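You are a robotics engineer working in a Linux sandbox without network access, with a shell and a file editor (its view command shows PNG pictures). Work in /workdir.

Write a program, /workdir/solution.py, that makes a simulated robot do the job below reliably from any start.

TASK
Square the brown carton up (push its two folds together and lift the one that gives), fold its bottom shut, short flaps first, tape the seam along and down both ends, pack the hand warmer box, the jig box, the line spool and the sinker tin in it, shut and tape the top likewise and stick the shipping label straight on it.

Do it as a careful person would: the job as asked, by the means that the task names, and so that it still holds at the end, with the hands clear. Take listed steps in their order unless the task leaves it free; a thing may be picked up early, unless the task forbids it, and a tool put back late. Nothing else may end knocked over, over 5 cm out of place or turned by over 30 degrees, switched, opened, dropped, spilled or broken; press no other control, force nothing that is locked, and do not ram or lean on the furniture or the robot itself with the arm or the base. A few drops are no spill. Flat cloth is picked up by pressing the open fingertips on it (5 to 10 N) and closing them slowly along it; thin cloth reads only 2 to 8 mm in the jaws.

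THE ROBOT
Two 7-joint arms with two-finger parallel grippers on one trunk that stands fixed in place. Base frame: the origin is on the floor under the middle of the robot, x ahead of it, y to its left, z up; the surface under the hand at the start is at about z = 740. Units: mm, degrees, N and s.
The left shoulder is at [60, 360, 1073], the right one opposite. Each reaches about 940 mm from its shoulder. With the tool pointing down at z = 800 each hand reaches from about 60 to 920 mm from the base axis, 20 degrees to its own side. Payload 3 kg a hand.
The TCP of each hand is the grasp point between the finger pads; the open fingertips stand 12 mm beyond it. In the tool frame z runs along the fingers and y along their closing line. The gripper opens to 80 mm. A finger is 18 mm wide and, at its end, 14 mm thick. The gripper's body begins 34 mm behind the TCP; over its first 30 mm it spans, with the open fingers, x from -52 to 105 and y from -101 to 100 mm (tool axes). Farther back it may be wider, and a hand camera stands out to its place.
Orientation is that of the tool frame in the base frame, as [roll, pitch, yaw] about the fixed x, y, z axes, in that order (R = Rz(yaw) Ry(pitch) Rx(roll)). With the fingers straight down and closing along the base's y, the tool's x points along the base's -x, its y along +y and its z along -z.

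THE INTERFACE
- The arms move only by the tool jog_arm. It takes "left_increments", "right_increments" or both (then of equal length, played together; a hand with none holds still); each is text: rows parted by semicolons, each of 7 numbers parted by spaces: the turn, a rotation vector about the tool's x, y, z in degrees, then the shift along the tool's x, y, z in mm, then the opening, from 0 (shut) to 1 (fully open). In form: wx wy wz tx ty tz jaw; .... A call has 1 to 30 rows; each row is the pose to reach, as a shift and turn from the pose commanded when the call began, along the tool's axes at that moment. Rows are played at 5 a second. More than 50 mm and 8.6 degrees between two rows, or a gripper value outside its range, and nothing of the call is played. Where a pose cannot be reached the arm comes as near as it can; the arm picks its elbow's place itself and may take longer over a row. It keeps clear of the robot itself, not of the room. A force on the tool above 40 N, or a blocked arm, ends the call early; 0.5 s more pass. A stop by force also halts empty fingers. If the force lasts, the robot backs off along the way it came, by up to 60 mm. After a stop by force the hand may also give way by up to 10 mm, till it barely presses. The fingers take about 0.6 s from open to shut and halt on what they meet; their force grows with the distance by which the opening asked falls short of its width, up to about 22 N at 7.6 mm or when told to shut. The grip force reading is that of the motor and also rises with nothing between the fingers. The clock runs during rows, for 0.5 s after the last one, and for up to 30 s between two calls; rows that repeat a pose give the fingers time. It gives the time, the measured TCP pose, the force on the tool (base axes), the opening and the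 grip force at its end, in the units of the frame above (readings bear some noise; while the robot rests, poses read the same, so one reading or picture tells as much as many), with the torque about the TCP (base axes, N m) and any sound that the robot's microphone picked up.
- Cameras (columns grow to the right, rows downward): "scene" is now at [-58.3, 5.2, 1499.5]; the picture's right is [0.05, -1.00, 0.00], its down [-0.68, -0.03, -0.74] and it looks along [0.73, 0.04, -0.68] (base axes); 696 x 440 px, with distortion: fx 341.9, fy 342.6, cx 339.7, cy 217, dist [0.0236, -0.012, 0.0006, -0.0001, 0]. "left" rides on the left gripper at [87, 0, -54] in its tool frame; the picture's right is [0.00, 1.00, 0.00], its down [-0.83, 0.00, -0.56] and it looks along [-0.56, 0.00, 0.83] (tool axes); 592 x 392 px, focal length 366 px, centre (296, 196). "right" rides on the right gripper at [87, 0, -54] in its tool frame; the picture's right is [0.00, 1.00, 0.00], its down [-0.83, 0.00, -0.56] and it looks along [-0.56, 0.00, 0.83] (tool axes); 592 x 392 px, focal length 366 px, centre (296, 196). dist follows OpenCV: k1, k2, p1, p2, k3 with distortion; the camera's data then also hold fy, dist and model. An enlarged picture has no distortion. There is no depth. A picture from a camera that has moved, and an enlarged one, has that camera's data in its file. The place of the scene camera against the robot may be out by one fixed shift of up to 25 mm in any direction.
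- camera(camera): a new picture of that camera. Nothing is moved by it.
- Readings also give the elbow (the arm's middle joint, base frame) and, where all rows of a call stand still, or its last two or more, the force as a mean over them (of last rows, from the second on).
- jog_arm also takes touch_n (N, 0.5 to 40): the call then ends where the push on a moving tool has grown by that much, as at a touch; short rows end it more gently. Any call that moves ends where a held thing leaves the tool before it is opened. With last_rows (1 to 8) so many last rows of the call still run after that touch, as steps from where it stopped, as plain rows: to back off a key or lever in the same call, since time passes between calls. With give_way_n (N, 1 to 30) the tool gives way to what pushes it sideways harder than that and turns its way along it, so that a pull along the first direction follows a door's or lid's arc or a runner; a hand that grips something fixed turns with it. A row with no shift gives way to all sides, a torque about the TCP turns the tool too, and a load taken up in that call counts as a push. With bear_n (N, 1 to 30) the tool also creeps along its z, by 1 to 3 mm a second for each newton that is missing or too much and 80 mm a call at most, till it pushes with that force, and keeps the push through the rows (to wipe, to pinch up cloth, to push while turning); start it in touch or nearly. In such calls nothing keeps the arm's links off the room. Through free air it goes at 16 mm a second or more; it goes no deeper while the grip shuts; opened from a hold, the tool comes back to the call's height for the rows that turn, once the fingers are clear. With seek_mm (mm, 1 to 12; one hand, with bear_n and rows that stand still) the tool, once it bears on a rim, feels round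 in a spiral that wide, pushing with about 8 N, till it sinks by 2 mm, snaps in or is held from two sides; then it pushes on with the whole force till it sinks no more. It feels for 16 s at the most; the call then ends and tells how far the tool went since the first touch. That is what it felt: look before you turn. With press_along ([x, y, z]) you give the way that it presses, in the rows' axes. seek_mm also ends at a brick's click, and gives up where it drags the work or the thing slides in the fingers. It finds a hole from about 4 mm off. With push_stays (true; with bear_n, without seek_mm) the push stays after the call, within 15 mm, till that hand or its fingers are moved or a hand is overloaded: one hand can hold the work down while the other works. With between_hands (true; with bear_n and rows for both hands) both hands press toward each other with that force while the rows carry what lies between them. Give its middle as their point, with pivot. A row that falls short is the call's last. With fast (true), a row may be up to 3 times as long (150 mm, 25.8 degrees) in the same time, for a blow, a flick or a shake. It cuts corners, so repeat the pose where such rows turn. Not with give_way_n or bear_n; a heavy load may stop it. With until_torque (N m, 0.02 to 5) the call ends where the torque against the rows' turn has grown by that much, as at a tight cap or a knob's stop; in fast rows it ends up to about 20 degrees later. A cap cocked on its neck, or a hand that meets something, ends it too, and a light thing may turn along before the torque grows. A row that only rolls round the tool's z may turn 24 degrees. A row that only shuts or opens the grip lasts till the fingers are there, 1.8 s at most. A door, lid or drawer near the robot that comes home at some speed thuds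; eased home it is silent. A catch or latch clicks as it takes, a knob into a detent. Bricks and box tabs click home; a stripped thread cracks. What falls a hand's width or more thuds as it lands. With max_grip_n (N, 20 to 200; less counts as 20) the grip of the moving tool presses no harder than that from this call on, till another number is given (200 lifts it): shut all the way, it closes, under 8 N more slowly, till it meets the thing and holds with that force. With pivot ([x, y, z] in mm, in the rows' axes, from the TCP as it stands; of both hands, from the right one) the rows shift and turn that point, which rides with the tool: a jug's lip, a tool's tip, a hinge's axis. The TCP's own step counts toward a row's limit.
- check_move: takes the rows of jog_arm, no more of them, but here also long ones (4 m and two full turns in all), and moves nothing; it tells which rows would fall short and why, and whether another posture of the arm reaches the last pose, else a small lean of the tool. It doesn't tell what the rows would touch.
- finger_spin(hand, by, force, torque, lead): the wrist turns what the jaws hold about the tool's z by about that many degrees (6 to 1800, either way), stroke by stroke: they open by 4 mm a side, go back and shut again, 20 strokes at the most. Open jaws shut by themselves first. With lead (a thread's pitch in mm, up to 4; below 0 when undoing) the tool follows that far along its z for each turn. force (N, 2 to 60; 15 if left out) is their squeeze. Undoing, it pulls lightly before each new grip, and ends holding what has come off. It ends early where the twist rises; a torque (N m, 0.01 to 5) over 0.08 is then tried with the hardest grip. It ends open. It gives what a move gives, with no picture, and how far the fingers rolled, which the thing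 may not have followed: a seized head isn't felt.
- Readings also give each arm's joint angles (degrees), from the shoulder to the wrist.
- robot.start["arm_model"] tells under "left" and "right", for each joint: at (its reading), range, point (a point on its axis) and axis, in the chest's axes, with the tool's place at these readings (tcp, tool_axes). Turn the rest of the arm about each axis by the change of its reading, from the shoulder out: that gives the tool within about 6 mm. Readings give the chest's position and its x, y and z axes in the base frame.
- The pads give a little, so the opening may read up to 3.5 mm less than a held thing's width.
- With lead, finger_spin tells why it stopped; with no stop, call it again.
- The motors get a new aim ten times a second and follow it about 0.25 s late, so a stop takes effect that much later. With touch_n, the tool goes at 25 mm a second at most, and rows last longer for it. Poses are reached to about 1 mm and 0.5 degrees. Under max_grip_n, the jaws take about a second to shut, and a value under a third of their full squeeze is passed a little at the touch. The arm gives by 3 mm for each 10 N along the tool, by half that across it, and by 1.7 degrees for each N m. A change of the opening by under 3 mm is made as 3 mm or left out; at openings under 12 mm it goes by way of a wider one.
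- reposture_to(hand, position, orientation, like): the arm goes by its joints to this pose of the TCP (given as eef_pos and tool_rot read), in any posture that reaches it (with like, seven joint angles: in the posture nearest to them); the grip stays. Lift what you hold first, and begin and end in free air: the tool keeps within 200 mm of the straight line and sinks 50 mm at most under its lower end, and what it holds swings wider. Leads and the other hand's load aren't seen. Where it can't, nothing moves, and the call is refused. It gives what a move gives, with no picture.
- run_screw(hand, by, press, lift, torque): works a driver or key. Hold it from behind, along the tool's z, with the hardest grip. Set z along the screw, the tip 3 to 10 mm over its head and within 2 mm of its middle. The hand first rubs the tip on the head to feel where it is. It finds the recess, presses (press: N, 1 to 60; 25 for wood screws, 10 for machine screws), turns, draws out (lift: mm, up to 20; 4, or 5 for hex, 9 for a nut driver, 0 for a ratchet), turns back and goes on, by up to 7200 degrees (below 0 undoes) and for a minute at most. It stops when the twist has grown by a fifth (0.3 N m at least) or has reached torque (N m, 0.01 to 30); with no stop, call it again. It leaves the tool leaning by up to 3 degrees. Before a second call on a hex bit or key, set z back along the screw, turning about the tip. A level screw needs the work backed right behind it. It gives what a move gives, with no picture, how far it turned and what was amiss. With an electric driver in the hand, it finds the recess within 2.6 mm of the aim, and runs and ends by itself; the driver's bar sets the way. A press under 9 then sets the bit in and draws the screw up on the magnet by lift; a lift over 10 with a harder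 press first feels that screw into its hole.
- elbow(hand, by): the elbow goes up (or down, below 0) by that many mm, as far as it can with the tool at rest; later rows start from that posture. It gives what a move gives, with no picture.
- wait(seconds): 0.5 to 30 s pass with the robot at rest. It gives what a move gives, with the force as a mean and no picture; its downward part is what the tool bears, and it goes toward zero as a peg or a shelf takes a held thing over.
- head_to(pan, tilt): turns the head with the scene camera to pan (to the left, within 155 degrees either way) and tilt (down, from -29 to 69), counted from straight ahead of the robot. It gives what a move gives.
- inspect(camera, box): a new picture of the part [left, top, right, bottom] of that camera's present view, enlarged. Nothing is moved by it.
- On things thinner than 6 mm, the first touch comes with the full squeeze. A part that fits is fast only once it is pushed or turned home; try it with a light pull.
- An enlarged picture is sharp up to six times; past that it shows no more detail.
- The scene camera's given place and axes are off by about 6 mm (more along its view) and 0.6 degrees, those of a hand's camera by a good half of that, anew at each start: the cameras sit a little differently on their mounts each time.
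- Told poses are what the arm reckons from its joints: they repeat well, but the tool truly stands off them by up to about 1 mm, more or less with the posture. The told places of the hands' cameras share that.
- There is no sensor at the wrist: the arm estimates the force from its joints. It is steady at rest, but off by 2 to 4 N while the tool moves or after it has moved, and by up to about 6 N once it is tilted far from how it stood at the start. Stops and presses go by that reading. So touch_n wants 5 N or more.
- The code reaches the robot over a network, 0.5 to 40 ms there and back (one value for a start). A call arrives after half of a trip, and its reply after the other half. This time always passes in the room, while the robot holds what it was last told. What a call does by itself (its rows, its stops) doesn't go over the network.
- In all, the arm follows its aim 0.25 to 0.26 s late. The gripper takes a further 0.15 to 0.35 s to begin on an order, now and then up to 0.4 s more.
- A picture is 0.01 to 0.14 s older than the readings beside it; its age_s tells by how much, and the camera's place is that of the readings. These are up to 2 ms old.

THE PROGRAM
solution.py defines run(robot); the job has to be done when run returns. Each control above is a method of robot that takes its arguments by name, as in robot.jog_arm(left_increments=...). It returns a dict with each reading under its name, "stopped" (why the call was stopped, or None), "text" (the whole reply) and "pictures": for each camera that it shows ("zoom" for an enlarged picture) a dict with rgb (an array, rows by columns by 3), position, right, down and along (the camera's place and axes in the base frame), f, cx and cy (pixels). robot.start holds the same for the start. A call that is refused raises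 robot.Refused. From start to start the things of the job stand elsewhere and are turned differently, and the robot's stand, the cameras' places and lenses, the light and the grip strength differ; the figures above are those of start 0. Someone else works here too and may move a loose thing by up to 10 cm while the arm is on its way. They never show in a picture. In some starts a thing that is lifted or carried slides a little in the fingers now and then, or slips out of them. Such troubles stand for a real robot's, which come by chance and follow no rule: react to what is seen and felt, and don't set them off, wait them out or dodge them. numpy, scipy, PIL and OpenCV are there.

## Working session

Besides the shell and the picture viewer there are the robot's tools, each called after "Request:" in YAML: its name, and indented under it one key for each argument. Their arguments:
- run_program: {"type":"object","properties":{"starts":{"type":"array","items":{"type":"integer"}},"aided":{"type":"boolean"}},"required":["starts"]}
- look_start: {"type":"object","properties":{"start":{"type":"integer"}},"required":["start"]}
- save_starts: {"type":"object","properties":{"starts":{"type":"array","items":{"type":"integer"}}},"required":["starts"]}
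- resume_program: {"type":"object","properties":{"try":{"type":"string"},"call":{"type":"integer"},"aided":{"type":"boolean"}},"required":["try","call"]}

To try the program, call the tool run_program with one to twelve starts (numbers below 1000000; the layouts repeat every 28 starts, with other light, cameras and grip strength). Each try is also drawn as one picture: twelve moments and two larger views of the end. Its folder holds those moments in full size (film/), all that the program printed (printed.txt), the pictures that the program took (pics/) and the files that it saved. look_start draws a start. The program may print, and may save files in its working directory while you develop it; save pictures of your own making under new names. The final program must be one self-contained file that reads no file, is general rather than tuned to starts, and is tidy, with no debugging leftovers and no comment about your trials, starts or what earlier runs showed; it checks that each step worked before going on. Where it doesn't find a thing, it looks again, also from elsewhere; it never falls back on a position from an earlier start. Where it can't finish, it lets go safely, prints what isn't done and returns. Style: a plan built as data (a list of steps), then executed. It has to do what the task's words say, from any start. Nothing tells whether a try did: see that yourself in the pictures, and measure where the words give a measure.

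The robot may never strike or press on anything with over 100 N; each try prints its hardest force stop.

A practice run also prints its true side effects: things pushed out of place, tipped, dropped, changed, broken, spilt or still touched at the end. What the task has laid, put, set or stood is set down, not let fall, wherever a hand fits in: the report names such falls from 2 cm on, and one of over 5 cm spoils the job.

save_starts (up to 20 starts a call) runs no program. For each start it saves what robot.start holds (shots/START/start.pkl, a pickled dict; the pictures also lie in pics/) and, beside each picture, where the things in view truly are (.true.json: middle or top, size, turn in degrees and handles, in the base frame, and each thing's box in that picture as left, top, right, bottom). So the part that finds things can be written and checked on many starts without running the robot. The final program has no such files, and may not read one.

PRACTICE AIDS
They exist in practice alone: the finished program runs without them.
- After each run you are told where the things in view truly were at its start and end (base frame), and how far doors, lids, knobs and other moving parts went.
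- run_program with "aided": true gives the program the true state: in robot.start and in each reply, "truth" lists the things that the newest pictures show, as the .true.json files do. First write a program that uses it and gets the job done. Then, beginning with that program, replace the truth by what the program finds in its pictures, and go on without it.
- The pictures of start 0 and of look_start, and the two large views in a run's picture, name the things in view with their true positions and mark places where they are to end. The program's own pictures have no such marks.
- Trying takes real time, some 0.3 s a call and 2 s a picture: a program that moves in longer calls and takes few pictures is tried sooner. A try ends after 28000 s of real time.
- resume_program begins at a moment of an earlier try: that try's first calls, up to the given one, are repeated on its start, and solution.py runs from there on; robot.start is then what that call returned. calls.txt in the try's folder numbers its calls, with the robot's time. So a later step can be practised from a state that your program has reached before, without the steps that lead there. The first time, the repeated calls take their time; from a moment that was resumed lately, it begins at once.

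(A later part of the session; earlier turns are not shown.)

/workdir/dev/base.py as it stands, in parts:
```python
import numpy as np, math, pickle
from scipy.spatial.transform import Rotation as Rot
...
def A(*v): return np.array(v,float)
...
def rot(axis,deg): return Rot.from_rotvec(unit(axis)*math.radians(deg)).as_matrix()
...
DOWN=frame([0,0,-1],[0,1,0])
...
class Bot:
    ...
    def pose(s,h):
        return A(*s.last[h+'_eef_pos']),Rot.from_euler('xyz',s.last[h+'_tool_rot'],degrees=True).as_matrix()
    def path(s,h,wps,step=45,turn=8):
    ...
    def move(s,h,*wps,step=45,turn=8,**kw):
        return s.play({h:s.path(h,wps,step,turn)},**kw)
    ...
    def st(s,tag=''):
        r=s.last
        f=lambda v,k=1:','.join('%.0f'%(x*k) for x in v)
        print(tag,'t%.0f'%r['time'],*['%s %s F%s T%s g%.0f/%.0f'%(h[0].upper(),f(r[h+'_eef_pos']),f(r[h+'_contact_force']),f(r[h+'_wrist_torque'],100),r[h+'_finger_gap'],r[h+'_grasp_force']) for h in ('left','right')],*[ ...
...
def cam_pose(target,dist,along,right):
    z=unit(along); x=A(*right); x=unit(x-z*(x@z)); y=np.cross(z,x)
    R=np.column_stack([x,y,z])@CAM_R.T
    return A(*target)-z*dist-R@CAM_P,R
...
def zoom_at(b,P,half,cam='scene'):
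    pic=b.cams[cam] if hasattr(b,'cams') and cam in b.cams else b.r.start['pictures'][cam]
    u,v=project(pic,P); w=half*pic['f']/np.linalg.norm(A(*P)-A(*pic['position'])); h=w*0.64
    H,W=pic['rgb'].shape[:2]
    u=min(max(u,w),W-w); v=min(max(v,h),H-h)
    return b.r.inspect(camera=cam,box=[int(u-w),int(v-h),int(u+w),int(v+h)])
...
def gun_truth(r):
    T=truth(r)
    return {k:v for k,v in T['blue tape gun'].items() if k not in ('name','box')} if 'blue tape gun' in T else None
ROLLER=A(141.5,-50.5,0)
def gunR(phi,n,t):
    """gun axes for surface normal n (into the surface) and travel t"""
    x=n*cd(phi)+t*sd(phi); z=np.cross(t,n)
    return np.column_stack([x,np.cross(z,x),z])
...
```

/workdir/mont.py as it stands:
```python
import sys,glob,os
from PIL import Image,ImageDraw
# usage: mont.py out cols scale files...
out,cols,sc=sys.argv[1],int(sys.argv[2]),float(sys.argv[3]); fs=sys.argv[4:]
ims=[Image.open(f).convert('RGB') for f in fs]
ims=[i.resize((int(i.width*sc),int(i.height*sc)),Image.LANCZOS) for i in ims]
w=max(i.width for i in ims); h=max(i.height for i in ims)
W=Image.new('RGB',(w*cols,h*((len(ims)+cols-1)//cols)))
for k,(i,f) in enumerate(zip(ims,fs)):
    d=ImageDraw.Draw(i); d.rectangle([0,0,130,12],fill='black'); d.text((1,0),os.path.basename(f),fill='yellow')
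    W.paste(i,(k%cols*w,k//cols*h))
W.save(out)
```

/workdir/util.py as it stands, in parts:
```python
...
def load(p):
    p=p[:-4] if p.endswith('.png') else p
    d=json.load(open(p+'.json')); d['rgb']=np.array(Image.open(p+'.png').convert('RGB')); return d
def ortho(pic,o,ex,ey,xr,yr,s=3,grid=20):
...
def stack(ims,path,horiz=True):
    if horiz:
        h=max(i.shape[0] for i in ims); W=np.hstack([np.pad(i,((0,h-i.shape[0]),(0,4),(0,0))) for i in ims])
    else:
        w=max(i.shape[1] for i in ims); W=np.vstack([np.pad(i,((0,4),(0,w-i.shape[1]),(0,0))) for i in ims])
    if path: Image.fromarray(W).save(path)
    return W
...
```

Request:
run_program:
  starts: [18]
  aided: true

```text
start 18: the program ran to its end; ended at 29 s after 23 calls; force stops 0; side effects: parcel left is still touched; parcel gun is still touched; picture: runs/014_start18/film.png
truly, at the start (base frame, mm): brown carton middle [577.0, -214.0, 742.0], turned -88.0 degrees; hand warmer box middle [748.0, 114.0, 757.0], turned -139.0 degrees; brown carton inside top [532.0, -216.0, 818.0], turned -88.0 degrees; jig box middle [548.0, 1.0, 753.0], turned -70.0 degrees; line spool middle [508.0, 196.0, 752.0], turned -27.0 degrees; sinker tin middle [584.0, 105.0, 754.0], turned -165.0 degrees; shipping label middle [770.0, -32.0, 815.0], turned -81.0 degrees; brown carton back wall middle [582.0, -364.0, 751.0], turned to 178.0 degrees (shut 90.0, open 0.0); brown carton back bottom flap middle [494.0, -367.0, 751.0], turned to 0.0 degrees (shut 90.0, open 0.0); brown carton back top flap middle [671.0, -361.0, 751.0], turned to 0.0 degrees (shut 90.0, open 0.0); brown carton left wall middle [576.0, -189.0, 748.0], turned to 2.0 degrees (shut 90.0, open 0.0);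 brown carton front bottom flap middle [488.0, -218.0, 742.0], turned to 0.0 degrees (shut 90.0, open 0.0); brown carton left bottom flap middle [491.0, -192.0, 748.0], turned to 0.0 degrees (shut 90.0, open 0.0); brown carton front top flap middle [666.0, -211.0, 742.0], turned to 0.0 degrees (shut 90.0, open 0.0); brown carton left top flap middle [661.0, -186.0, 748.0], turned to 0.0 degrees (shut 90.0, open 0.0); blue tape gun middle [661.0, -571.0, 769.0], turned 15.0 degrees
truly, at the end (base frame, mm): brown carton middle [577.0, -215.0, 742.0], turned -88.0 degrees; hand warmer box middle [748.0, 114.0, 757.0], turned -139.0 degrees; brown carton inside top [533.0, -217.0, 818.0], turned -88.0 degrees; jig box middle [548.0, 1.0, 753.0], turned -70.0 degrees; line spool middle [508.0, 196.0, 752.0], turned -27.0 degrees; sinker tin middle [584.0, 105.0, 754.0], turned -165.0 degrees; shipping label middle [770.0, -32.0, 815.0], turned -81.0 degrees; brown carton left wall middle [576.0, -190.0, 748.0], turned to 2.0 degrees (shut 90.0, open 0.0); blue tape gun middle [633.0, -277.0, 922.0], turned -146.0 degrees; brown carton left top flap middle [661.0, -187.0, 748.0], turned to 0.0 degrees (shut 90.0, open 0.0); brown carton left bottom flap middle [492.0, -193.0, 748.0], turned to 0.0 degrees (shut 90.0, open 0.0); brown carton front top flap middle [666.0, -212.0, 742.0], turned to 0.1 degrees (shut 90.0, open 0.0); brown carton front bottom flap middle [489.0, -218.0, 742.0], turned to 0.0 degrees (shut 90.0, open 0.0); brown carton back wall middle [583.0, -365.0, 751.0], turned to 178.0 degrees (shut 90.0, open 0.0); brown carton back top flap middle [672.0, -362.0, 751.0], turned to 0.4 degrees (shut 90.0, open 0.0); brown carton back bottom flap middle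 [494.0, -368.0, 751.0], turned to 0.0 degrees (shut 90.0, open 0.0)
truly, parts that move: brown carton back wall turns from 90 (shut) to 0 (open) degrees: 178 at the start, 178 to 178 on the way, 178 at the end; brown carton back bottom flap turns from 90 (shut) to 0 (open) degrees: 0 at the start, 0 to 0 on the way, 0 at the end; brown carton back top flap turns from 90 (shut) to 0 (open) degrees: 0 at the start, 0 to 0.6 on the way, 0.4 at the end; brown carton left wall turns from 90 (shut) to 0 (open) degrees: 2 at the start, 2 to 2 on the way, 2 at the end; brown carton front bottom flap turns from 90 (shut) to 0 (open) degrees: 0 at the start, 0 to 0 on the way, 0 at the end; brown carton left bottom flap turns from 90 (shut) to 0 (open) degrees: 0 at the start, 0 to 0 on the way, 0 at the end; brown carton front top flap turns from 90 (shut) to 0 (open) degrees: 0 at the start, 0 to 0.1 on the way, 0.1 at the end; brown carton left top flap turns from 90 (shut) to 0 (open) degrees: 0 at the start, 0 to 0 on the way, 0 at the end
38.13564256250254 [[  1.  30. -16. 106.  97.  94.  45.  -8.]
 [  5.  40. -20. 104. 101.  98.  39. -13.]
 [ 22.  34. -37. 121. 104. 104.  33. -20.]
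 [-10.  19.  -2. 136.  93.  89.  25.  -1.]
 [ 17.  33. -31. 124. 102. 102.  49. -17.]]
[-1.0, 30.0, -13.5, 106.1, 96.3, 93.7, 44.9]
vert t13 L 500,300,1000 F-0,2,1 T-17,12,-9 g80/0 R 714,-296,1031 F-0,-2,-7 T61,1,8 g22/45
    {'centre': [730.0, -302.0, 986.0], 'size': [307.0, 125.0, 58.0], 'yaw': 82.0, 'tilt': 90, 'foot_top_z': [832.0, 1140.0], 'handles': [[713.0, -298.0, 1080.0]]} exp [ 729. -303.  986.]
press t23 L 578,-150,763 F-0,1,3 T12,4,-6 g0/35 R 714,-295,950 F-0,-3,0 T61,21,22 g22/45
    {'centre': [729.0, -303.0, 905.0], 'size': [307.0, 125.0, 58.0], 'yaw': -166.0, 'tilt': 90, 'foot_top_z': [751.0, 1059.0], 'handles': [[713.0, -298.0, 999.0]]} exp [ 728. -303.  905.]
drawn t25 L 578,-150,763 F0,1,2 T13,3,-5 g0/35 R 686,-287,951 F3,-3,5 T46,19,26 g22/45
    {'centre': [701.0, -295.0, 906.0], 'size': [307.0, 125.0, 58.0], 'yaw': -164.0, 'tilt': 90, 'foot_top_z': [752.0, 1059.0], 'handles': [[685.0, -290.0, 999.0]]} exp [ 701. -295.  906.]
drawn t26 L 578,-150,763 F0,1,3 T13,5,-6 g0/35 R 657,-279,951 F3,-3,3 T71,21,32 g22/45
    {'centre': [672.0, -287.0, 906.0], 'size': [307.0, 125.0, 58.0], 'yaw': -176.0, 'tilt': 90, 'foot_top_z': [752.0, 1060.0], 'handles': [[656.0, -282.0, 999.0]]} exp [ 671. -287.  906.]
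drawn t27 L 578,-150,763 F0,1,2 T14,6,-6 g0/34 R 628,-272,951 F3,-4,3 T58,26,47 g22/46
    {'centre': [643.0, -279.0, 906.0], 'size': [307.0, 125.0, 58.0], 'yaw': -159.0, 'tilt': 90, 'foot_top_z': [752.0, 1060.0], 'handles': [[627.0, -274.0, 999.0]]} exp [ 642. -280.  906.]
up t29 L 578,-150,763 F0,1,2 T9,5,-5 g0/35 R 617,-270,967 F0,-3,-9 T81,6,15 g22/45
    {'centre': [633.0, -277.0, 922.0], 'size': [307.0, 125.0, 58.0], 'yaw': -145.0, 'tilt': 90, 'foot_top_z': [768.0, 1075.0], 'handles': [[616.0, -272.0, 1015.0]]} exp [ 632. -278.  922.]
```

```bash
cd /workdir; python mont.py pics/m.png 3 0.7 runs/014_start18/pics/*zoom.png; ls runs/014_start18/film
```

```text
00_0s.png
01_0s.png
02_6s.png
03_6s.png
04_13s.png
05_13s.png
06_19s.png
07_19s.png
08_25s.png
09_25s.png
10_29s.png
11_29s.png
```

View /workdir/pics/m.png

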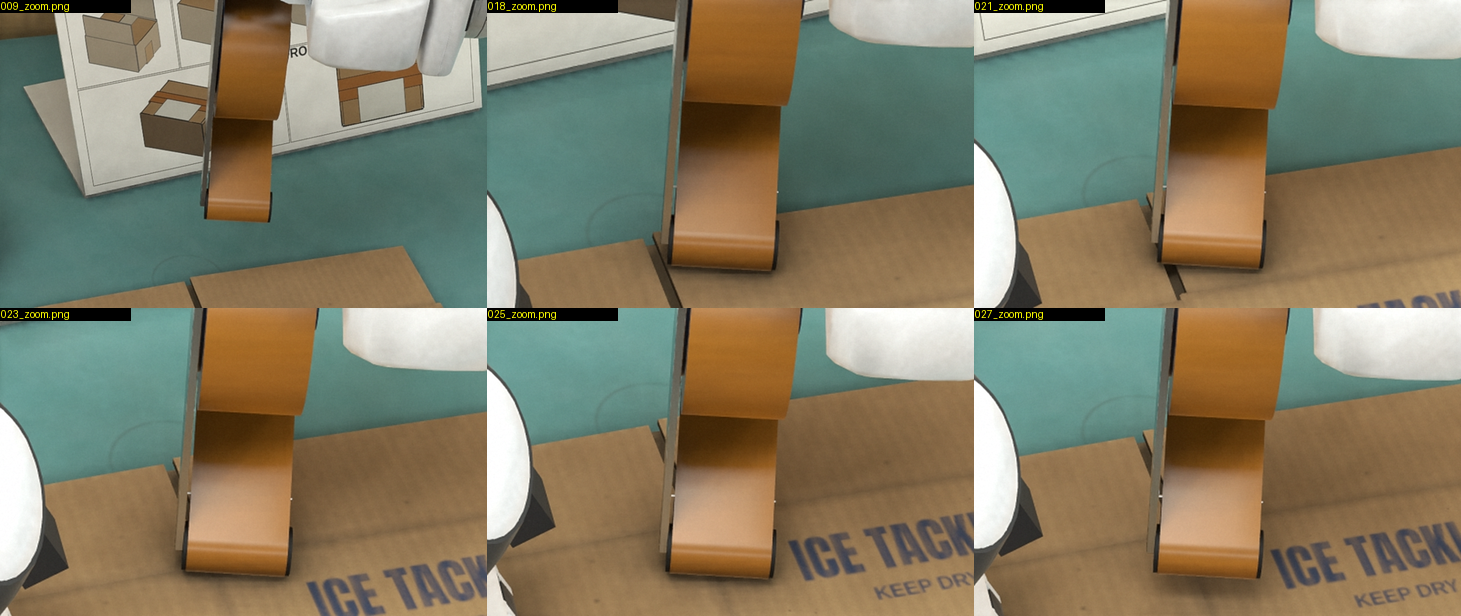

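View /workdir/runs/014_start18/film.png

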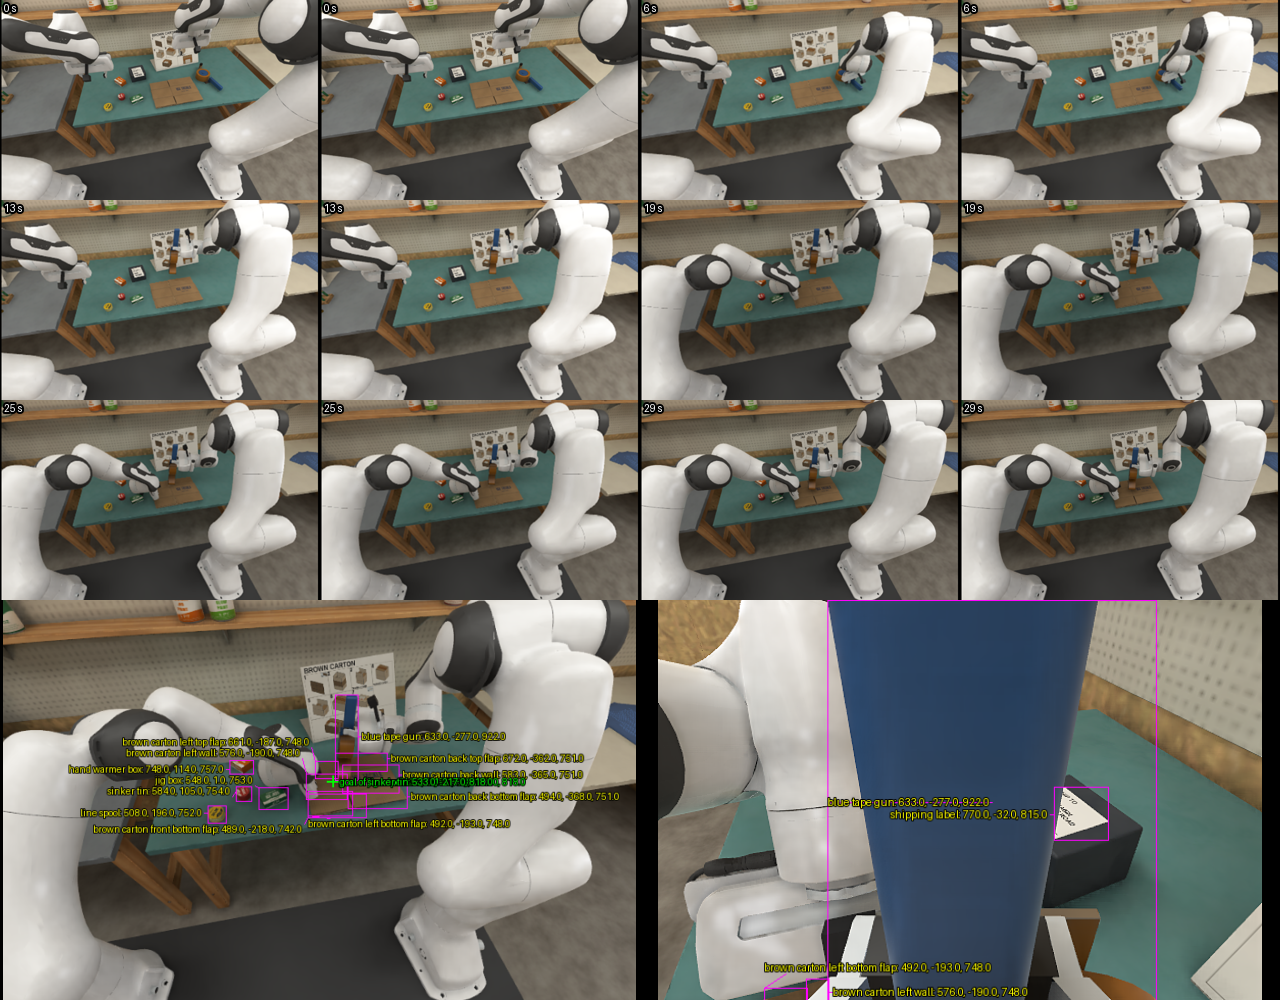

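```bash
cd /workdir; cat runs/014_start18/calls.txt | cut -c1-100 | tail -12; cat > dev/c2.py <<'E'
def run(robot):
    b=Bot(robot); robot=b.r
    b.jaw['right']=0
    t=rot(Z,165)@X
    n=np.cross(Z,t)  # to the gun's left
    b.move('left',(b.cmd['left'][0]+A(0,60,120),))
    tgt=A(630,-275,770)
    b.move('left',cam_pose(tgt,230,n*0.85-Z*0.45,-t*-1 if False else np.cross(n,Z)))
    b.st(); robot.camera(camera='left')
    b.move('right',(b.cmd['right'][0]+t*10+Z*20,),step=8); b.st(); robot.camera(camera='left')
E
cat dev/base.py dev/c2.py > solution.py
```

```text
12 21.1 s jog_arm
13 22.7 s jog_arm
14 23.4 s jog_arm
15 23.4 s inspect
16 24.8 s jog_arm
17 24.8 s inspect
18 26.1 s jog_arm
19 26.1 s inspect
20 27.4 s jog_arm
21 27.4 s inspect
22 28.6 s jog_arm
23 28.6 s inspect
```

Request:
resume_program:
  try: "014_start18"
  call: 23
  aided: true

```text
start 18: the program ran to its end; ended at 34 s after 5 calls; force stops 1, the hardest at 40 N; side effects: parcel gun is still touched; parcel label is still touched; picture: runs/015_start18/film.png
truly, at the start (base frame, mm): brown carton middle [577.0, -214.0, 742.0], turned -88.0 degrees; hand warmer box middle [748.0, 114.0, 757.0], turned -139.0 degrees; brown carton inside top [532.0, -216.0, 818.0], turned -88.0 degrees; jig box middle [548.0, 1.0, 753.0], turned -70.0 degrees; line spool middle [508.0, 196.0, 752.0], turned -27.0 degrees; sinker tin middle [584.0, 105.0, 754.0], turned -165.0 degrees; shipping label middle [770.0, -32.0, 815.0], turned -81.0 degrees; brown carton back wall middle [582.0, -364.0, 751.0], turned to 178.0 degrees (shut 90.0, open 0.0); brown carton back bottom flap middle [494.0, -367.0, 751.0], turned to 0.0 degrees (shut 90.0, open 0.0); brown carton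 back top flap middle [671.0, -361.0, 751.0], turned to 0.0 degrees (shut 90.0, open 0.0); brown carton left wall middle [576.0, -189.0, 748.0], turned to 2.0 degrees (shut 90.0, open 0.0); brown carton front bottom flap middle [488.0, -218.0, 742.0], turned to 0.0 degrees (shut 90.0, open 0.0); brown carton left bottom flap middle [491.0, -192.0, 748.0], turned to 0.0 degrees (shut 90.0, open 0.0); brown carton front top flap middle [666.0, -211.0, 742.0], turned to 0.0 degrees (shut 90.0, open 0.0); brown carton left top flap middle [661.0, -186.0, 748.0], turned to 0.0 degrees (shut 90.0, open 0.0); blue tape gun middle [661.0, -571.0, 769.0], turned 15.0 degrees
truly, at the end (base frame, mm): brown carton middle [577.0, -215.0, 742.0], turned -88.0 degrees; hand warmer box middle [748.0, 114.0, 757.0], turned -139.0 degrees; brown carton inside top [533.0, -217.0, 818.0], turned -88.0 degrees; jig box middle [548.0, 1.0, 753.0], turned -70.0 degrees; line spool middle [508.0, 196.0, 752.0], turned -27.0 degrees; sinker tin middle [584.0, 105.0, 754.0], turned -165.0 degrees; shipping label middle [770.0, -32.0, 815.0], turned -81.0 degrees; blue tape gun middle [623.0, -275.0, 942.0], turned -144.0 degrees; brown carton left top flap middle [661.0, -187.0, 748.0], turned to 0.0 degrees (shut 90.0, open 0.0); brown carton left wall middle [576.0, -190.0, 748.0], turned to 2.0 degrees (shut 90.0, open 0.0); brown carton front top flap middle [666.0, -212.0, 742.0], turned to 0.1 degrees (shut 90.0, open 0.0); brown carton left bottom flap middle [492.0, -193.0, 748.0], turned to 0.0 degrees (shut 90.0, open 0.0); brown carton front bottom flap middle [489.0, -218.0, 742.0], turned to 0.0 degrees (shut 90.0, open 0.0); label feeder middle [796.0, -28.0, 777.0], turned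 -81.0 degrees; brown carton back top flap middle [672.0, -361.0, 751.0], turned to 0.4 degrees (shut 90.0, open 0.0); brown carton back wall middle [583.0, -365.0, 751.0], turned to 178.0 degrees (shut 90.0, open 0.0)
truly, parts that move: brown carton back wall turns from 90 (shut) to 0 (open) degrees: 178 at the start, 178 to 178 on the way, 178 at the end; brown carton back bottom flap turns from 90 (shut) to 0 (open) degrees: 0 at the start, 0 to 0 on the way, 0 at the end; brown carton back top flap turns from 90 (shut) to 0 (open) degrees: 0 at the start, 0 to 0.6 on the way, 0.4 at the end; brown carton left wall turns from 90 (shut) to 0 (open) degrees: 2 at the start, 2 to 2 on the way, 2 at the end; brown carton front bottom flap turns from 90 (shut) to 0 (open) degrees: 0 at the start, 0 to 0 on the way, 0 at the end; brown carton left bottom flap turns from 90 (shut) to 0 (open) degrees: 0 at the start, 0 to 0 on the way, 0 at the end; brown carton front top flap turns from 90 (shut) to 0 (open) degrees: 0 at the start, 0 to 0.1 on the way, 0.1 at the end; brown carton left top flap turns from 90 (shut) to 0 (open) degrees: 0 at the start, 0 to 0 on the way, 0 at the end
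STOP 2 stopped in row 14 (left hand): the force on the tool passed its limit at 40 N (the reading
 t33 L 637,-126,846 F-8,1,6 T71,-22,105 g2/7 R 618,-268,968 F1,-4,-7 T68,0,32 g22/44
 t34 L 637,-128,848 F-5,4,6 T68,-24,84 g0/0 R 608,-267,987 F3,-3,-10 T92,-4,37 g22/45
```

```bash
cd /workdir; python mont.py pics/m.png 2 1 runs/015_start18/pics/*left.png; ls runs/015_start18/pics
```

```text
028_zoom.json
028_zoom.png
032_left.json
032_left.png
034_left.json
034_left.png
```

View /workdir/pics/m.png

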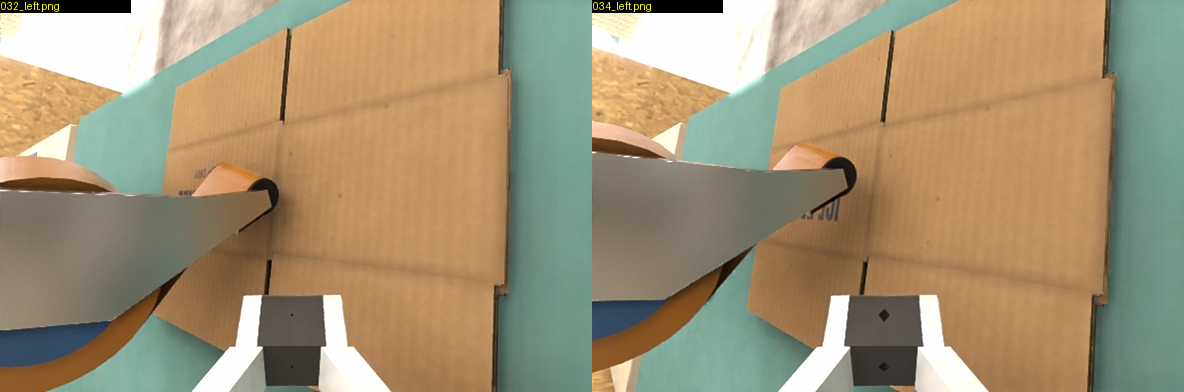

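```bash
cd /workdir; ls pics; for r in 002_start1 004_start1 005_start1; do echo $r; ls runs/$r/pics | grep png | tr '\n' ' '; echo; done; cat dev/look3.py
```

```text
m.png
002_start1
000_left.png 000_right.png 000_scene.png 
004_start1
000_left.png 000_right.png 000_scene.png 003_scene.png 004_zoom.png 005_zoom.png 007_right.png 009_right.png 010_zoom.png 
005_start1
000_left.png 000_right.png 000_scene.png 002_right.png 003_zoom.png 005_right.png 006_zoom.png 009_right.png 010_zoom.png 013_right.png 014_zoom.png 017_right.png 018_zoom.png 021_right.png 022_zoom.png 025_right.png 026_zoom.png 030_left.png 031_zoom.png 033_left.png 034_zoom.png 037_left.png 038_zoom.png 040_left.png 041_zoom.png 
def run(robot):
    b=Bot(robot)
    def shot(h,t,d,al,ri,boxes=()):
        p,R=cam_pose(t,d,al,ri)
        r=b.move(h,(p,R))
        print(h,p.round(),r[h+'_eef_pos'],r[h+'_joint angles'], b.kin[h].fk(A(*r[h+'_joint angles']))[0].round(1))
        robot.camera(camera=h)
        for bx in boxes: robot.inspect(camera=h,box=bx)
    # gun of start 18: [661,-571] yaw 15
    g=A(661,-571,769); ex=rot(Z,15)@X; ey=rot(Z,15)@Y
    shot('right',g+ex*40,330,[0,0,-1],ey,[[196,196,396,330]])
    shot('right',g+ex*135-ey*30,150,[0.05,0,-1],ey,[[216,143,376,249]])
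    shot('right',g+ex*135-ey*30,200,-ey*0.8-Z*0.9-ex*0.1,ex,[[216,143,376,249]])
    shot('right',g+ex*135-ey*30,200,-ey*0.8-Z*0.9-ex*0.5,ex,[[216,143,376,249]])
    b.move('right',([600,-600,1000],DOWN))
    shot('right',g+ex*135-ey*30,200,ey*0.8-Z*0.8+ex*0.2,-ex,[[216,143,376,249]])
    shot('right',g-ex*50,300,ey*0.8-Z*0.8+ex*0.2,-ex,[])
    b.move('right',([500,-400,1000],DOWN))
    # the hands look at each other
    for yaw in (0,90,):
        b.move('right',([560,-200,1050],rot(Z,yaw)@DOWN,1 if yaw==0 else 0))
        print(b.last['right_eef_pos'],b.last['right_tool_rot'])
        shot('left',[560,-200,1100],400,[0,-1,0],[1,0,0],[[176,116,416,276]])
```

```bash
cd /workdir; python mont.py pics/m.png 3 0.8 runs/005_start1/pics/{002_right,005_right,006_zoom,009_right,010_zoom,013_right,014_zoom,017_right,018_zoom}.png
```

```text
(no output)
```

View /workdir/pics/m.png

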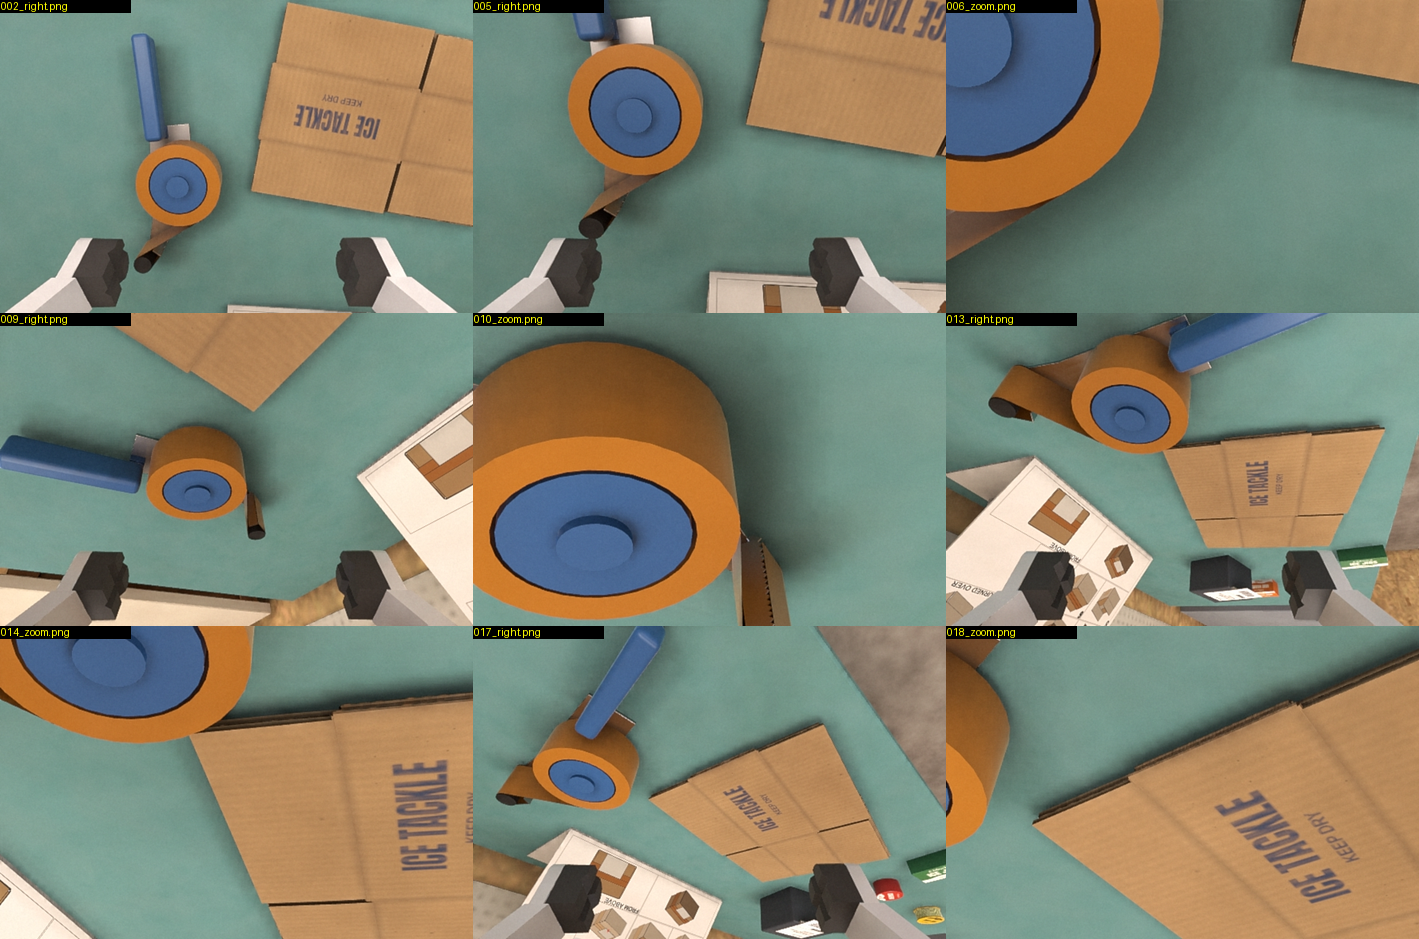

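```bash
cd /workdir; cat > dev/c3.py <<'E'
def run(robot):
    b=Bot(robot); robot=b.r; b.jaw['right']=0
    Tg=A(-45,-16,-4); Rt=DOWN
    def tool(o,R): return o+R@Tg,R@Rt
    def at_roller(p,R): return tool(p-R@ROLLER,R)
    t=rot(Z,165)@X
    def peek(tag,half=160):
        p,R=b.pose('right'); r=zoom_at(b,p+R@Rt.T@A(190,0,0),half); g=gun_truth(r)
        Rg=R@Rt.T; d=Rg.T@(A(*g['centre'])-(p-Rg@Tg)); dh=Rg.T@(A(*g['handles'][0])-(p-Rg@Tg))
        print(tag,'F',np.round(b.last['right_contact_force']),'T',np.round(b.last['right_wrist_torque'],2),'slip',d.round(),dh.round(),b.last['right_finger_gap'])
    b.move('left',(b.cmd['left'][0]-Z*4,))
    P0=A(630,-330,765)
    for phi,F in [(25,20),(-30,10),(-55,10)]:
        R=gunR(phi,-Z,t)
        b.move('right',at_roller(P0+Z*15,R)); peek('free %d'%phi)
        b.move('right',at_roller(P0-Z*15,R),touch_n=6,step=5)
        b.move('right',(b.cmd['right'][0]-Z*F*0.45,),step=2); b.last=robot.wait(seconds=1); peek('press')
        b.move('right',(b.cmd['right'][0]+t*60,),step=6); peek('drawn')
        b.move('right',(b.cmd['right'][0]+t*10+Z*40,),step=8); peek('up')
E
cat dev/base.py dev/c3.py > solution.py
```

```text
(no output)
```

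Request:
resume_program:
  try: "014_start18"
  call: 23
  aided: true

```text
start 18: the program crashed; ended at 31 s after 2 calls; force stops 0; side effects: parcel left is still touched; parcel gun is still touched; picture: runs/016_start18/film.png
truly, at the start (base frame, mm): brown carton middle [577.0, -214.0, 742.0], turned -88.0 degrees; hand warmer box middle [748.0, 114.0, 757.0], turned -139.0 degrees; brown carton inside top [532.0, -216.0, 818.0], turned -88.0 degrees; jig box middle [548.0, 1.0, 753.0], turned -70.0 degrees; line spool middle [508.0, 196.0, 752.0], turned -27.0 degrees; sinker tin middle [584.0, 105.0, 754.0], turned -165.0 degrees; shipping label middle [770.0, -32.0, 815.0], turned -81.0 degrees; brown carton back wall middle [582.0, -364.0, 751.0], turned to 178.0 degrees (shut 90.0, open 0.0); brown carton back bottom flap middle [494.0, -367.0, 751.0], turned to 0.0 degrees (shut 90.0, open 0.0); brown carton back top flap middle [671.0, -361.0, 751.0], turned to 0.0 degrees (shut 90.0, open 0.0); brown carton left wall middle [576.0, -189.0, 748.0], turned to 2.0 degrees (shut 90.0, open 0.0); brown carton front bottom flap middle [488.0, -218.0, 742.0], turned to 0.0 degrees (shut 90.0, open 0.0); brown carton left bottom flap middle [491.0, -192.0, 748.0], turned to 0.0 degrees (shut 90.0, open 0.0); brown carton front top flap middle [666.0, -211.0, 742.0], turned to 0.0 degrees (shut 90.0, open 0.0); brown carton left top flap middle [661.0, -186.0, 748.0], turned to 0.0 degrees (shut 90.0, open 0.0); blue tape gun middle [661.0, -571.0, 769.0], turned 15.0 degrees
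truly, at the end (base frame, mm): brown carton middle [578.0, -215.0, 742.0], turned -88.0 degrees; hand warmer box middle [748.0, 114.0, 757.0], turned -139.0 degrees; brown carton inside top [533.0, -217.0, 818.0], turned -88.0 degrees; jig box middle [548.0, 1.0, 753.0], turned -70.0 degrees; line spool middle [508.0, 196.0, 752.0], turned -27.0 degrees; sinker tin middle [584.0, 105.0, 754.0], turned -165.0 degrees; brown carton left wall middle [577.0, -190.0, 748.0], turned to 2.0 degrees (shut 90.0, open 0.0); blue tape gun middle [732.0, -357.0, 887.0], turned 166.0 degrees; brown carton left top flap middle [662.0, -187.0, 748.0], turned to 0.0 degrees (shut 90.0, open 0.0); brown carton left bottom flap middle [492.0, -193.0, 748.0], turned to 0.0 degrees (shut 90.0, open 0.0); brown carton front top flap middle [667.0, -212.0, 742.0], turned to 0.1 degrees (shut 90.0, open 0.0); brown carton front bottom flap middle [489.0, -218.0, 742.0], turned to 0.0 degrees (shut 90.0, open 0.0); brown carton back top flap middle [672.0, -362.0, 751.0], turned to 0.4 degrees (shut 90.0, open 0.0); brown carton back wall middle [583.0, -365.0, 751.0], turned to 178.0 degrees (shut 90.0, open 0.0); brown carton back bottom flap middle [494.0, -368.0, 751.0], turned to 0.0 degrees (shut 90.0, open 0.0); leaflet middle [970.0, -386.0, 873.0], turned -81.0 degrees
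truly, parts that move: brown carton back wall turns from 90 (shut) to 0 (open) degrees: 178 at the start, 178 to 178 on the way, 178 at the end; brown carton back bottom flap turns from 90 (shut) to 0 (open) degrees: 0 at the start, 0 to 0 on the way, 0 at the end; brown carton back top flap turns from 90 (shut) to 0 (open) degrees: 0 at the start, 0 to 0.4 on the way, 0.4 at the end; brown carton left wall turns from 90 (shut) to 0 (open) degrees: 2 at the start, 2 to 2 on the way, 2 at the end; brown carton front bottom flap turns from 90 (shut) to 0 (open) degrees: 0 at the start, 0 to 0 on the way, 0 at the end; brown carton left bottom flap turns from 90 (shut) to 0 (open) degrees: 0 at the start, 0 to 0 on the way, 0 at the end; brown carton front top flap turns from 90 (shut) to 0 (open) degrees: 0 at the start, 0 to 0.1 on the way, 0.1 at the end; brown carton left top flap turns from 90 (shut) to 0 (open) degrees: 0 at the start, 0 to 0 on the way, 0 at the end
Traceback (most recent call last):
  File "solution.py", line 218, in run
    b.move('right',at_roller(P0+Z*15,R)); peek('free %d'%phi)
                                          ~~~~^^^^^^^^^^^^^^^
  File "solution.py", line 211, in peek
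    p,R=b.pose('right'); r=zoom_at(b,p+R@Rt.T@A(190,0,0),half); g=gun_truth(r)
                           ~~~~~~~^^^^^^^^^^^^^^^^^^^^^^^^^^^^
  File "solution.py", line 133, in zoom_at
    pic=b.cams[cam] if hasattr(b,'cams') and cam in b.cams else b.r.start['pictures'][cam]
                                                                ~~~~~~~~~~~~~~~~~~~~~^^^^^
KeyError: 'scene'
```

```bash
cd /workdir; python - <<'E'
s=open('dev/base.py').read()
s=s.replace("""    pic=b.cams[cam] if hasattr(b,'cams') and cam in b.cams else b.r.start['pictures'][cam]
""","""    if not hasattr(b,'cams'): b.cams=dict(b.r.start.get('pictures') or {})
    if cam not in b.cams: b.cams[cam]=b.r.camera(camera=cam)['pictures'][cam]
    pic=b.cams[cam]
""")
s=s.replace("import numpy as np, math, pickle","import numpy as np, math, pickle, warnings\nwarnings.filterwarnings('ignore')")
open('dev/base.py','w').write(s)
E
cat dev/base.py dev/c3.py > solution.py
```

```text
(no output)
```

Request:
resume_program:
  try: "014_start18"
  call: 23
  aided: true

```text
start 18: the program ran to its end; ended at 60 s after 32 calls; force stops 0; side effects: parcel left is still touched; parcel gun is still touched; picture: runs/017_start18/film.png
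truly, at the start (base frame, mm): brown carton middle [577.0, -214.0, 742.0], turned -88.0 degrees; hand warmer box middle [748.0, 114.0, 757.0], turned -139.0 degrees; brown carton inside top [532.0, -216.0, 818.0], turned -88.0 degrees; jig box middle [548.0, 1.0, 753.0], turned -70.0 degrees; line spool middle [508.0, 196.0, 752.0], turned -27.0 degrees; sinker tin middle [584.0, 105.0, 754.0], turned -165.0 degrees; shipping label middle [770.0, -32.0, 815.0], turned -81.0 degrees; brown carton back wall middle [582.0, -364.0, 751.0], turned to 178.0 degrees (shut 90.0, open 0.0); brown carton back bottom flap middle [494.0, -367.0, 751.0], turned to 0.0 degrees (shut 90.0, open 0.0); brown carton back top flap middle [671.0, -361.0, 751.0], turned to 0.0 degrees (shut 90.0, open 0.0); brown carton left wall middle [576.0, -189.0, 748.0], turned to 2.0 degrees (shut 90.0, open 0.0); brown carton front bottom flap middle [488.0, -218.0, 742.0], turned to 0.0 degrees (shut 90.0, open 0.0); brown carton left bottom flap middle [491.0, -192.0, 748.0], turned to 0.0 degrees (shut 90.0, open 0.0); brown carton front top flap middle [666.0, -211.0, 742.0], turned to 0.0 degrees (shut 90.0, open 0.0); brown carton left top flap middle [661.0, -186.0, 748.0], turned to 0.0 degrees (shut 90.0, open 0.0); blue tape gun middle [661.0, -571.0, 769.0], turned 15.0 degrees
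truly, at the end (base frame, mm): brown carton middle [579.0, -216.0, 742.0], turned -88.0 degrees; hand warmer box middle [748.0, 114.0, 757.0], turned -139.0 degrees; brown carton inside top [534.0, -217.0, 818.0], turned -88.0 degrees; jig box middle [548.0, 1.0, 753.0], turned -70.0 degrees; line spool middle [508.0, 196.0, 752.0], turned -27.0 degrees; sinker tin middle [584.0, 105.0, 754.0], turned -165.0 degrees; brown carton left wall middle [578.0, -191.0, 748.0], turned to 2.0 degrees (shut 90.0, open 0.0); blue tape gun middle [479.0, -289.0, 920.0], turned -15.0 degrees; brown carton left top flap middle [663.0, -188.0, 748.0], turned to 0.0 degrees (shut 90.0, open 0.0); brown carton left bottom flap middle [493.0, -194.0, 748.0], turned to 0.0 degrees (shut 90.0, open 0.0); brown carton front top flap middle [667.0, -213.0, 742.0], turned to 0.1 degrees (shut 90.0, open 0.0); brown carton front bottom flap middle [490.0, -219.0, 742.0], turned to 0.0 degrees (shut 90.0, open 0.0); brown carton back bottom flap middle [494.0, -369.0, 751.0], turned to 0.0 degrees (shut 90.0, open 0.0); brown carton back wall middle [583.0, -366.0, 751.0], turned to 178.0 degrees (shut 90.0, open 0.0); brown carton back top flap middle [672.0, -363.0, 751.0], turned to 0.4 degrees (shut 90.0, open 0.0)
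truly, parts that move: brown carton back wall turns from 90 (shut) to 0 (open) degrees: 178 at the start, 178 to 178 on the way, 178 at the end; brown carton back bottom flap turns from 90 (shut) to 0 (open) degrees: 0 at the start, 0 to 0 on the way, 0 at the end; brown carton back top flap turns from 90 (shut) to 0 (open) degrees: 0 at the start, 0 to 0.4 on the way, 0.4 at the end; brown carton left wall turns from 90 (shut) to 0 (open) degrees: 2 at the start, 2 to 2 on the way, 2 at the end; brown carton front bottom flap turns from 90 (shut) to 0 (open) degrees: 0 at the start, 0 to 0 on the way, 0 at the end; brown carton left bottom flap turns from 90 (shut) to 0 (open) degrees: 0 at the start, 0 to 0 on the way, 0 at the end; brown carton front top flap turns from 90 (shut) to 0 (open) degrees: 0 at the start, 0 to 0.1 on the way, 0.1 at the end; brown carton left top flap turns from 90 (shut) to 0 (open) degrees: 0 at the start, 0 to 0 on the way, 0 at the end
free 25 F [-0. -2. -6.] T [ 0.46 -0.05  0.11] slip [ 0.  0. -1.] [-93. -16.  -1.] 21.9
press F [ 1. -3.  6.] T [0.7  1.07 0.22] slip [ 0.  0. -1.] [-94. -16.  -1.] 21.9
drawn F [ 4. -3.  3.] T [0.98 0.89 0.41] slip [ 0.  1. -1.] [-93. -16.  -1.] 22.1
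up F [ 1. -2. -8.] T [ 0.6  -0.17  0.3 ] slip [ 0.  1. -1.] [-93. -16.  -1.] 21.9
free -30 F [ 2. -1. -7.] T [0.51 0.16 0.36] slip [-0.  0. -1.] [-94. -16.  -1.] 21.9
press F [-0. -2.  4.] T [ 0.21 -0.34  0.2 ] slip [ 0.  1. -1.] [-94. -16.  -1.] 21.9
drawn F [ 4. -4.  2.] T [ 0.39 -0.59  0.38] slip [ 0.  1. -1.] [-94. -16.  -1.] 21.9
up F [ 1. -3. -8.] T [0.73 0.21 0.16] slip [-0.  1. -1.] [-94. -16.  -1.] 21.9
free -55 F [-0. -2. -5.] T [0.38 0.25 0.19] slip [ 0.  1. -1.] [-94. -16.  -1.] 21.9
press F [-1. -1.  3.] T [ 0.13 -0.81  0.22] slip [ 0.  1. -1.] [-94. -16.  -1.] 21.9
drawn F [ 4. -3. -1.] T [ 0.45 -0.83  0.42] slip [-0.  2. -1.] [-94. -17.  -1.] 21.9
up F [ 1. -3. -7.] T [0.6  0.23 0.13] slip [-0.  1. -1.] [-94. -16.  -1.] 21.9
```

```bash
cd /workdir; python - <<'E'
import json,glob
for s in range(28):
    T={}
    for f in glob.glob(f'shots/{s}/pics/*.true.json'):
        for x in json.load(open(f))['things']: T[x['name']]=x
    o=[]
    for n,k in (('brown carton','C'),('hand warmer box','W'),('jig box','J'),('line spool','S'),('sinker tin','T'),('label feeder','F'),('blue tape gun','G'),('leaflet','L')):
        if n in T: x=T[n]; o.append('%s%d,%d'%(k,*x['centre'][:2])+('/%d'%x['yaw'] if k in 'CFGL' else ''))
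    print(s,' '.join(o))
print(T.keys())
E
python - <<'E'
import sys; sys.path.insert(0,'/workdir')
from util import *
ims=[]
for s in (0,3,18,25):
    p=load(f'/workdir/shots/{s}/pics/000_scene')
    ims.append(ortho(p,[0,0,740],-Y,X,(-500,950),(300,1250),s=0.5,grid=100))
stack([stack(ims[:2],None),stack(ims[2:],None)],'/workdir/pics/m.png',False)
E
```

```text
0 C750,-175/-90 W611,194 J848,223 S742,150 T672,-3 F884,51/-84
1 W801,170 J557,-24 S656,238 T668,31 G746,-576/4
2 C700,-175/-90 W741,0 J578,-2 S732,141 T624,101
3 C680,-193/-91 W614,-12 J824,158 S620,108 T564,214
4 W580,122 J649,-49 S784,137 T675,191 F865,-24/-77 G808,-571/33
5 W671,143 J562,-116 S578,75 T748,-6
6 W706,147 J605,282 S577,178 T710,272 G749,-461/6
7 C700,-175/-90 W740,-1 J606,30 S702,122 T656,227 F871,102/-96
8 C650,-275/-90 W679,-59 J522,-41 S749,35 T522,67 F822,-91/-93
9 C650,-175/-90 W673,60 J550,235 S563,113 T751,188
10 C650,-125/-90 W586,55 J756,296 S704,166 T532,143
11 C700,-275/-90 W611,73 J726,-76 S584,-88 T700,13
12 C700,-175/-90 W683,18 J566,-10 S615,132 T811,192 G807,-558/16
13 C700,-125/-90 W728,46 J605,95 S735,255 T602,243 G731,-538/-6
14 C698,-166/-85 W609,2 J492,48 S489,226 T618,207 F744,98/-112
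15 C700,-125/-90 W614,36 J608,190 S590,301 T768,291
16 C661,-128/-94 W726,51 J682,162 S579,145 T678,290 G743,-542/32
17 C650,-275/-90 W680,5 J527,-56 S608,-93 T553,138
18 C577,-214/-88 W748,114 J548,1 S508,196 T584,105 G661,-571/15
19 W650,74 J537,93 S499,245 T600,209 F820,119/-121 G727,-494/1
20 C600,-225/-90 W644,13 J534,169 S480,-43 T630,121 F795,-53/-64
21 C700,-125/-90 W655,124 J666,28 S575,276 T688,278 F821,87/-100
22 C700,-225/-90 W690,24 J582,2 S627,182 T737,165 F881,-4/-75
23 C650,-225/-90 W616,-62 J682,49 S528,-35 T561,111 F838,-38/-96 G683,-571/23
24 C700,-125/-90 W691,70 J596,176 S637,269 T747,210
25 C650,-225/-90 W687,31 J529,-49 S629,149 T641,-85 F844,0/-81
26 C650,-225/-90 W541,37 J514,-87 S627,211 T638,-79 F770,100/-55
27 C650,-125/-90 W675,42 J544,34 S620,134 T605,306 F826,122/-105
dict_keys(['brown carton', 'hand warmer box', 'brown carton inside', 'jig box', 'line spool', 'sinker tin', 'shipping label', 'brown carton back bottom flap', 'brown carton front bottom flap', 'brown carton left bottom flap', 'brown carton back wall', 'brown carton left wall', 'brown carton left top flap', 'brown carton back top flap', 'brown carton front top flap', 'label feeder'])
```

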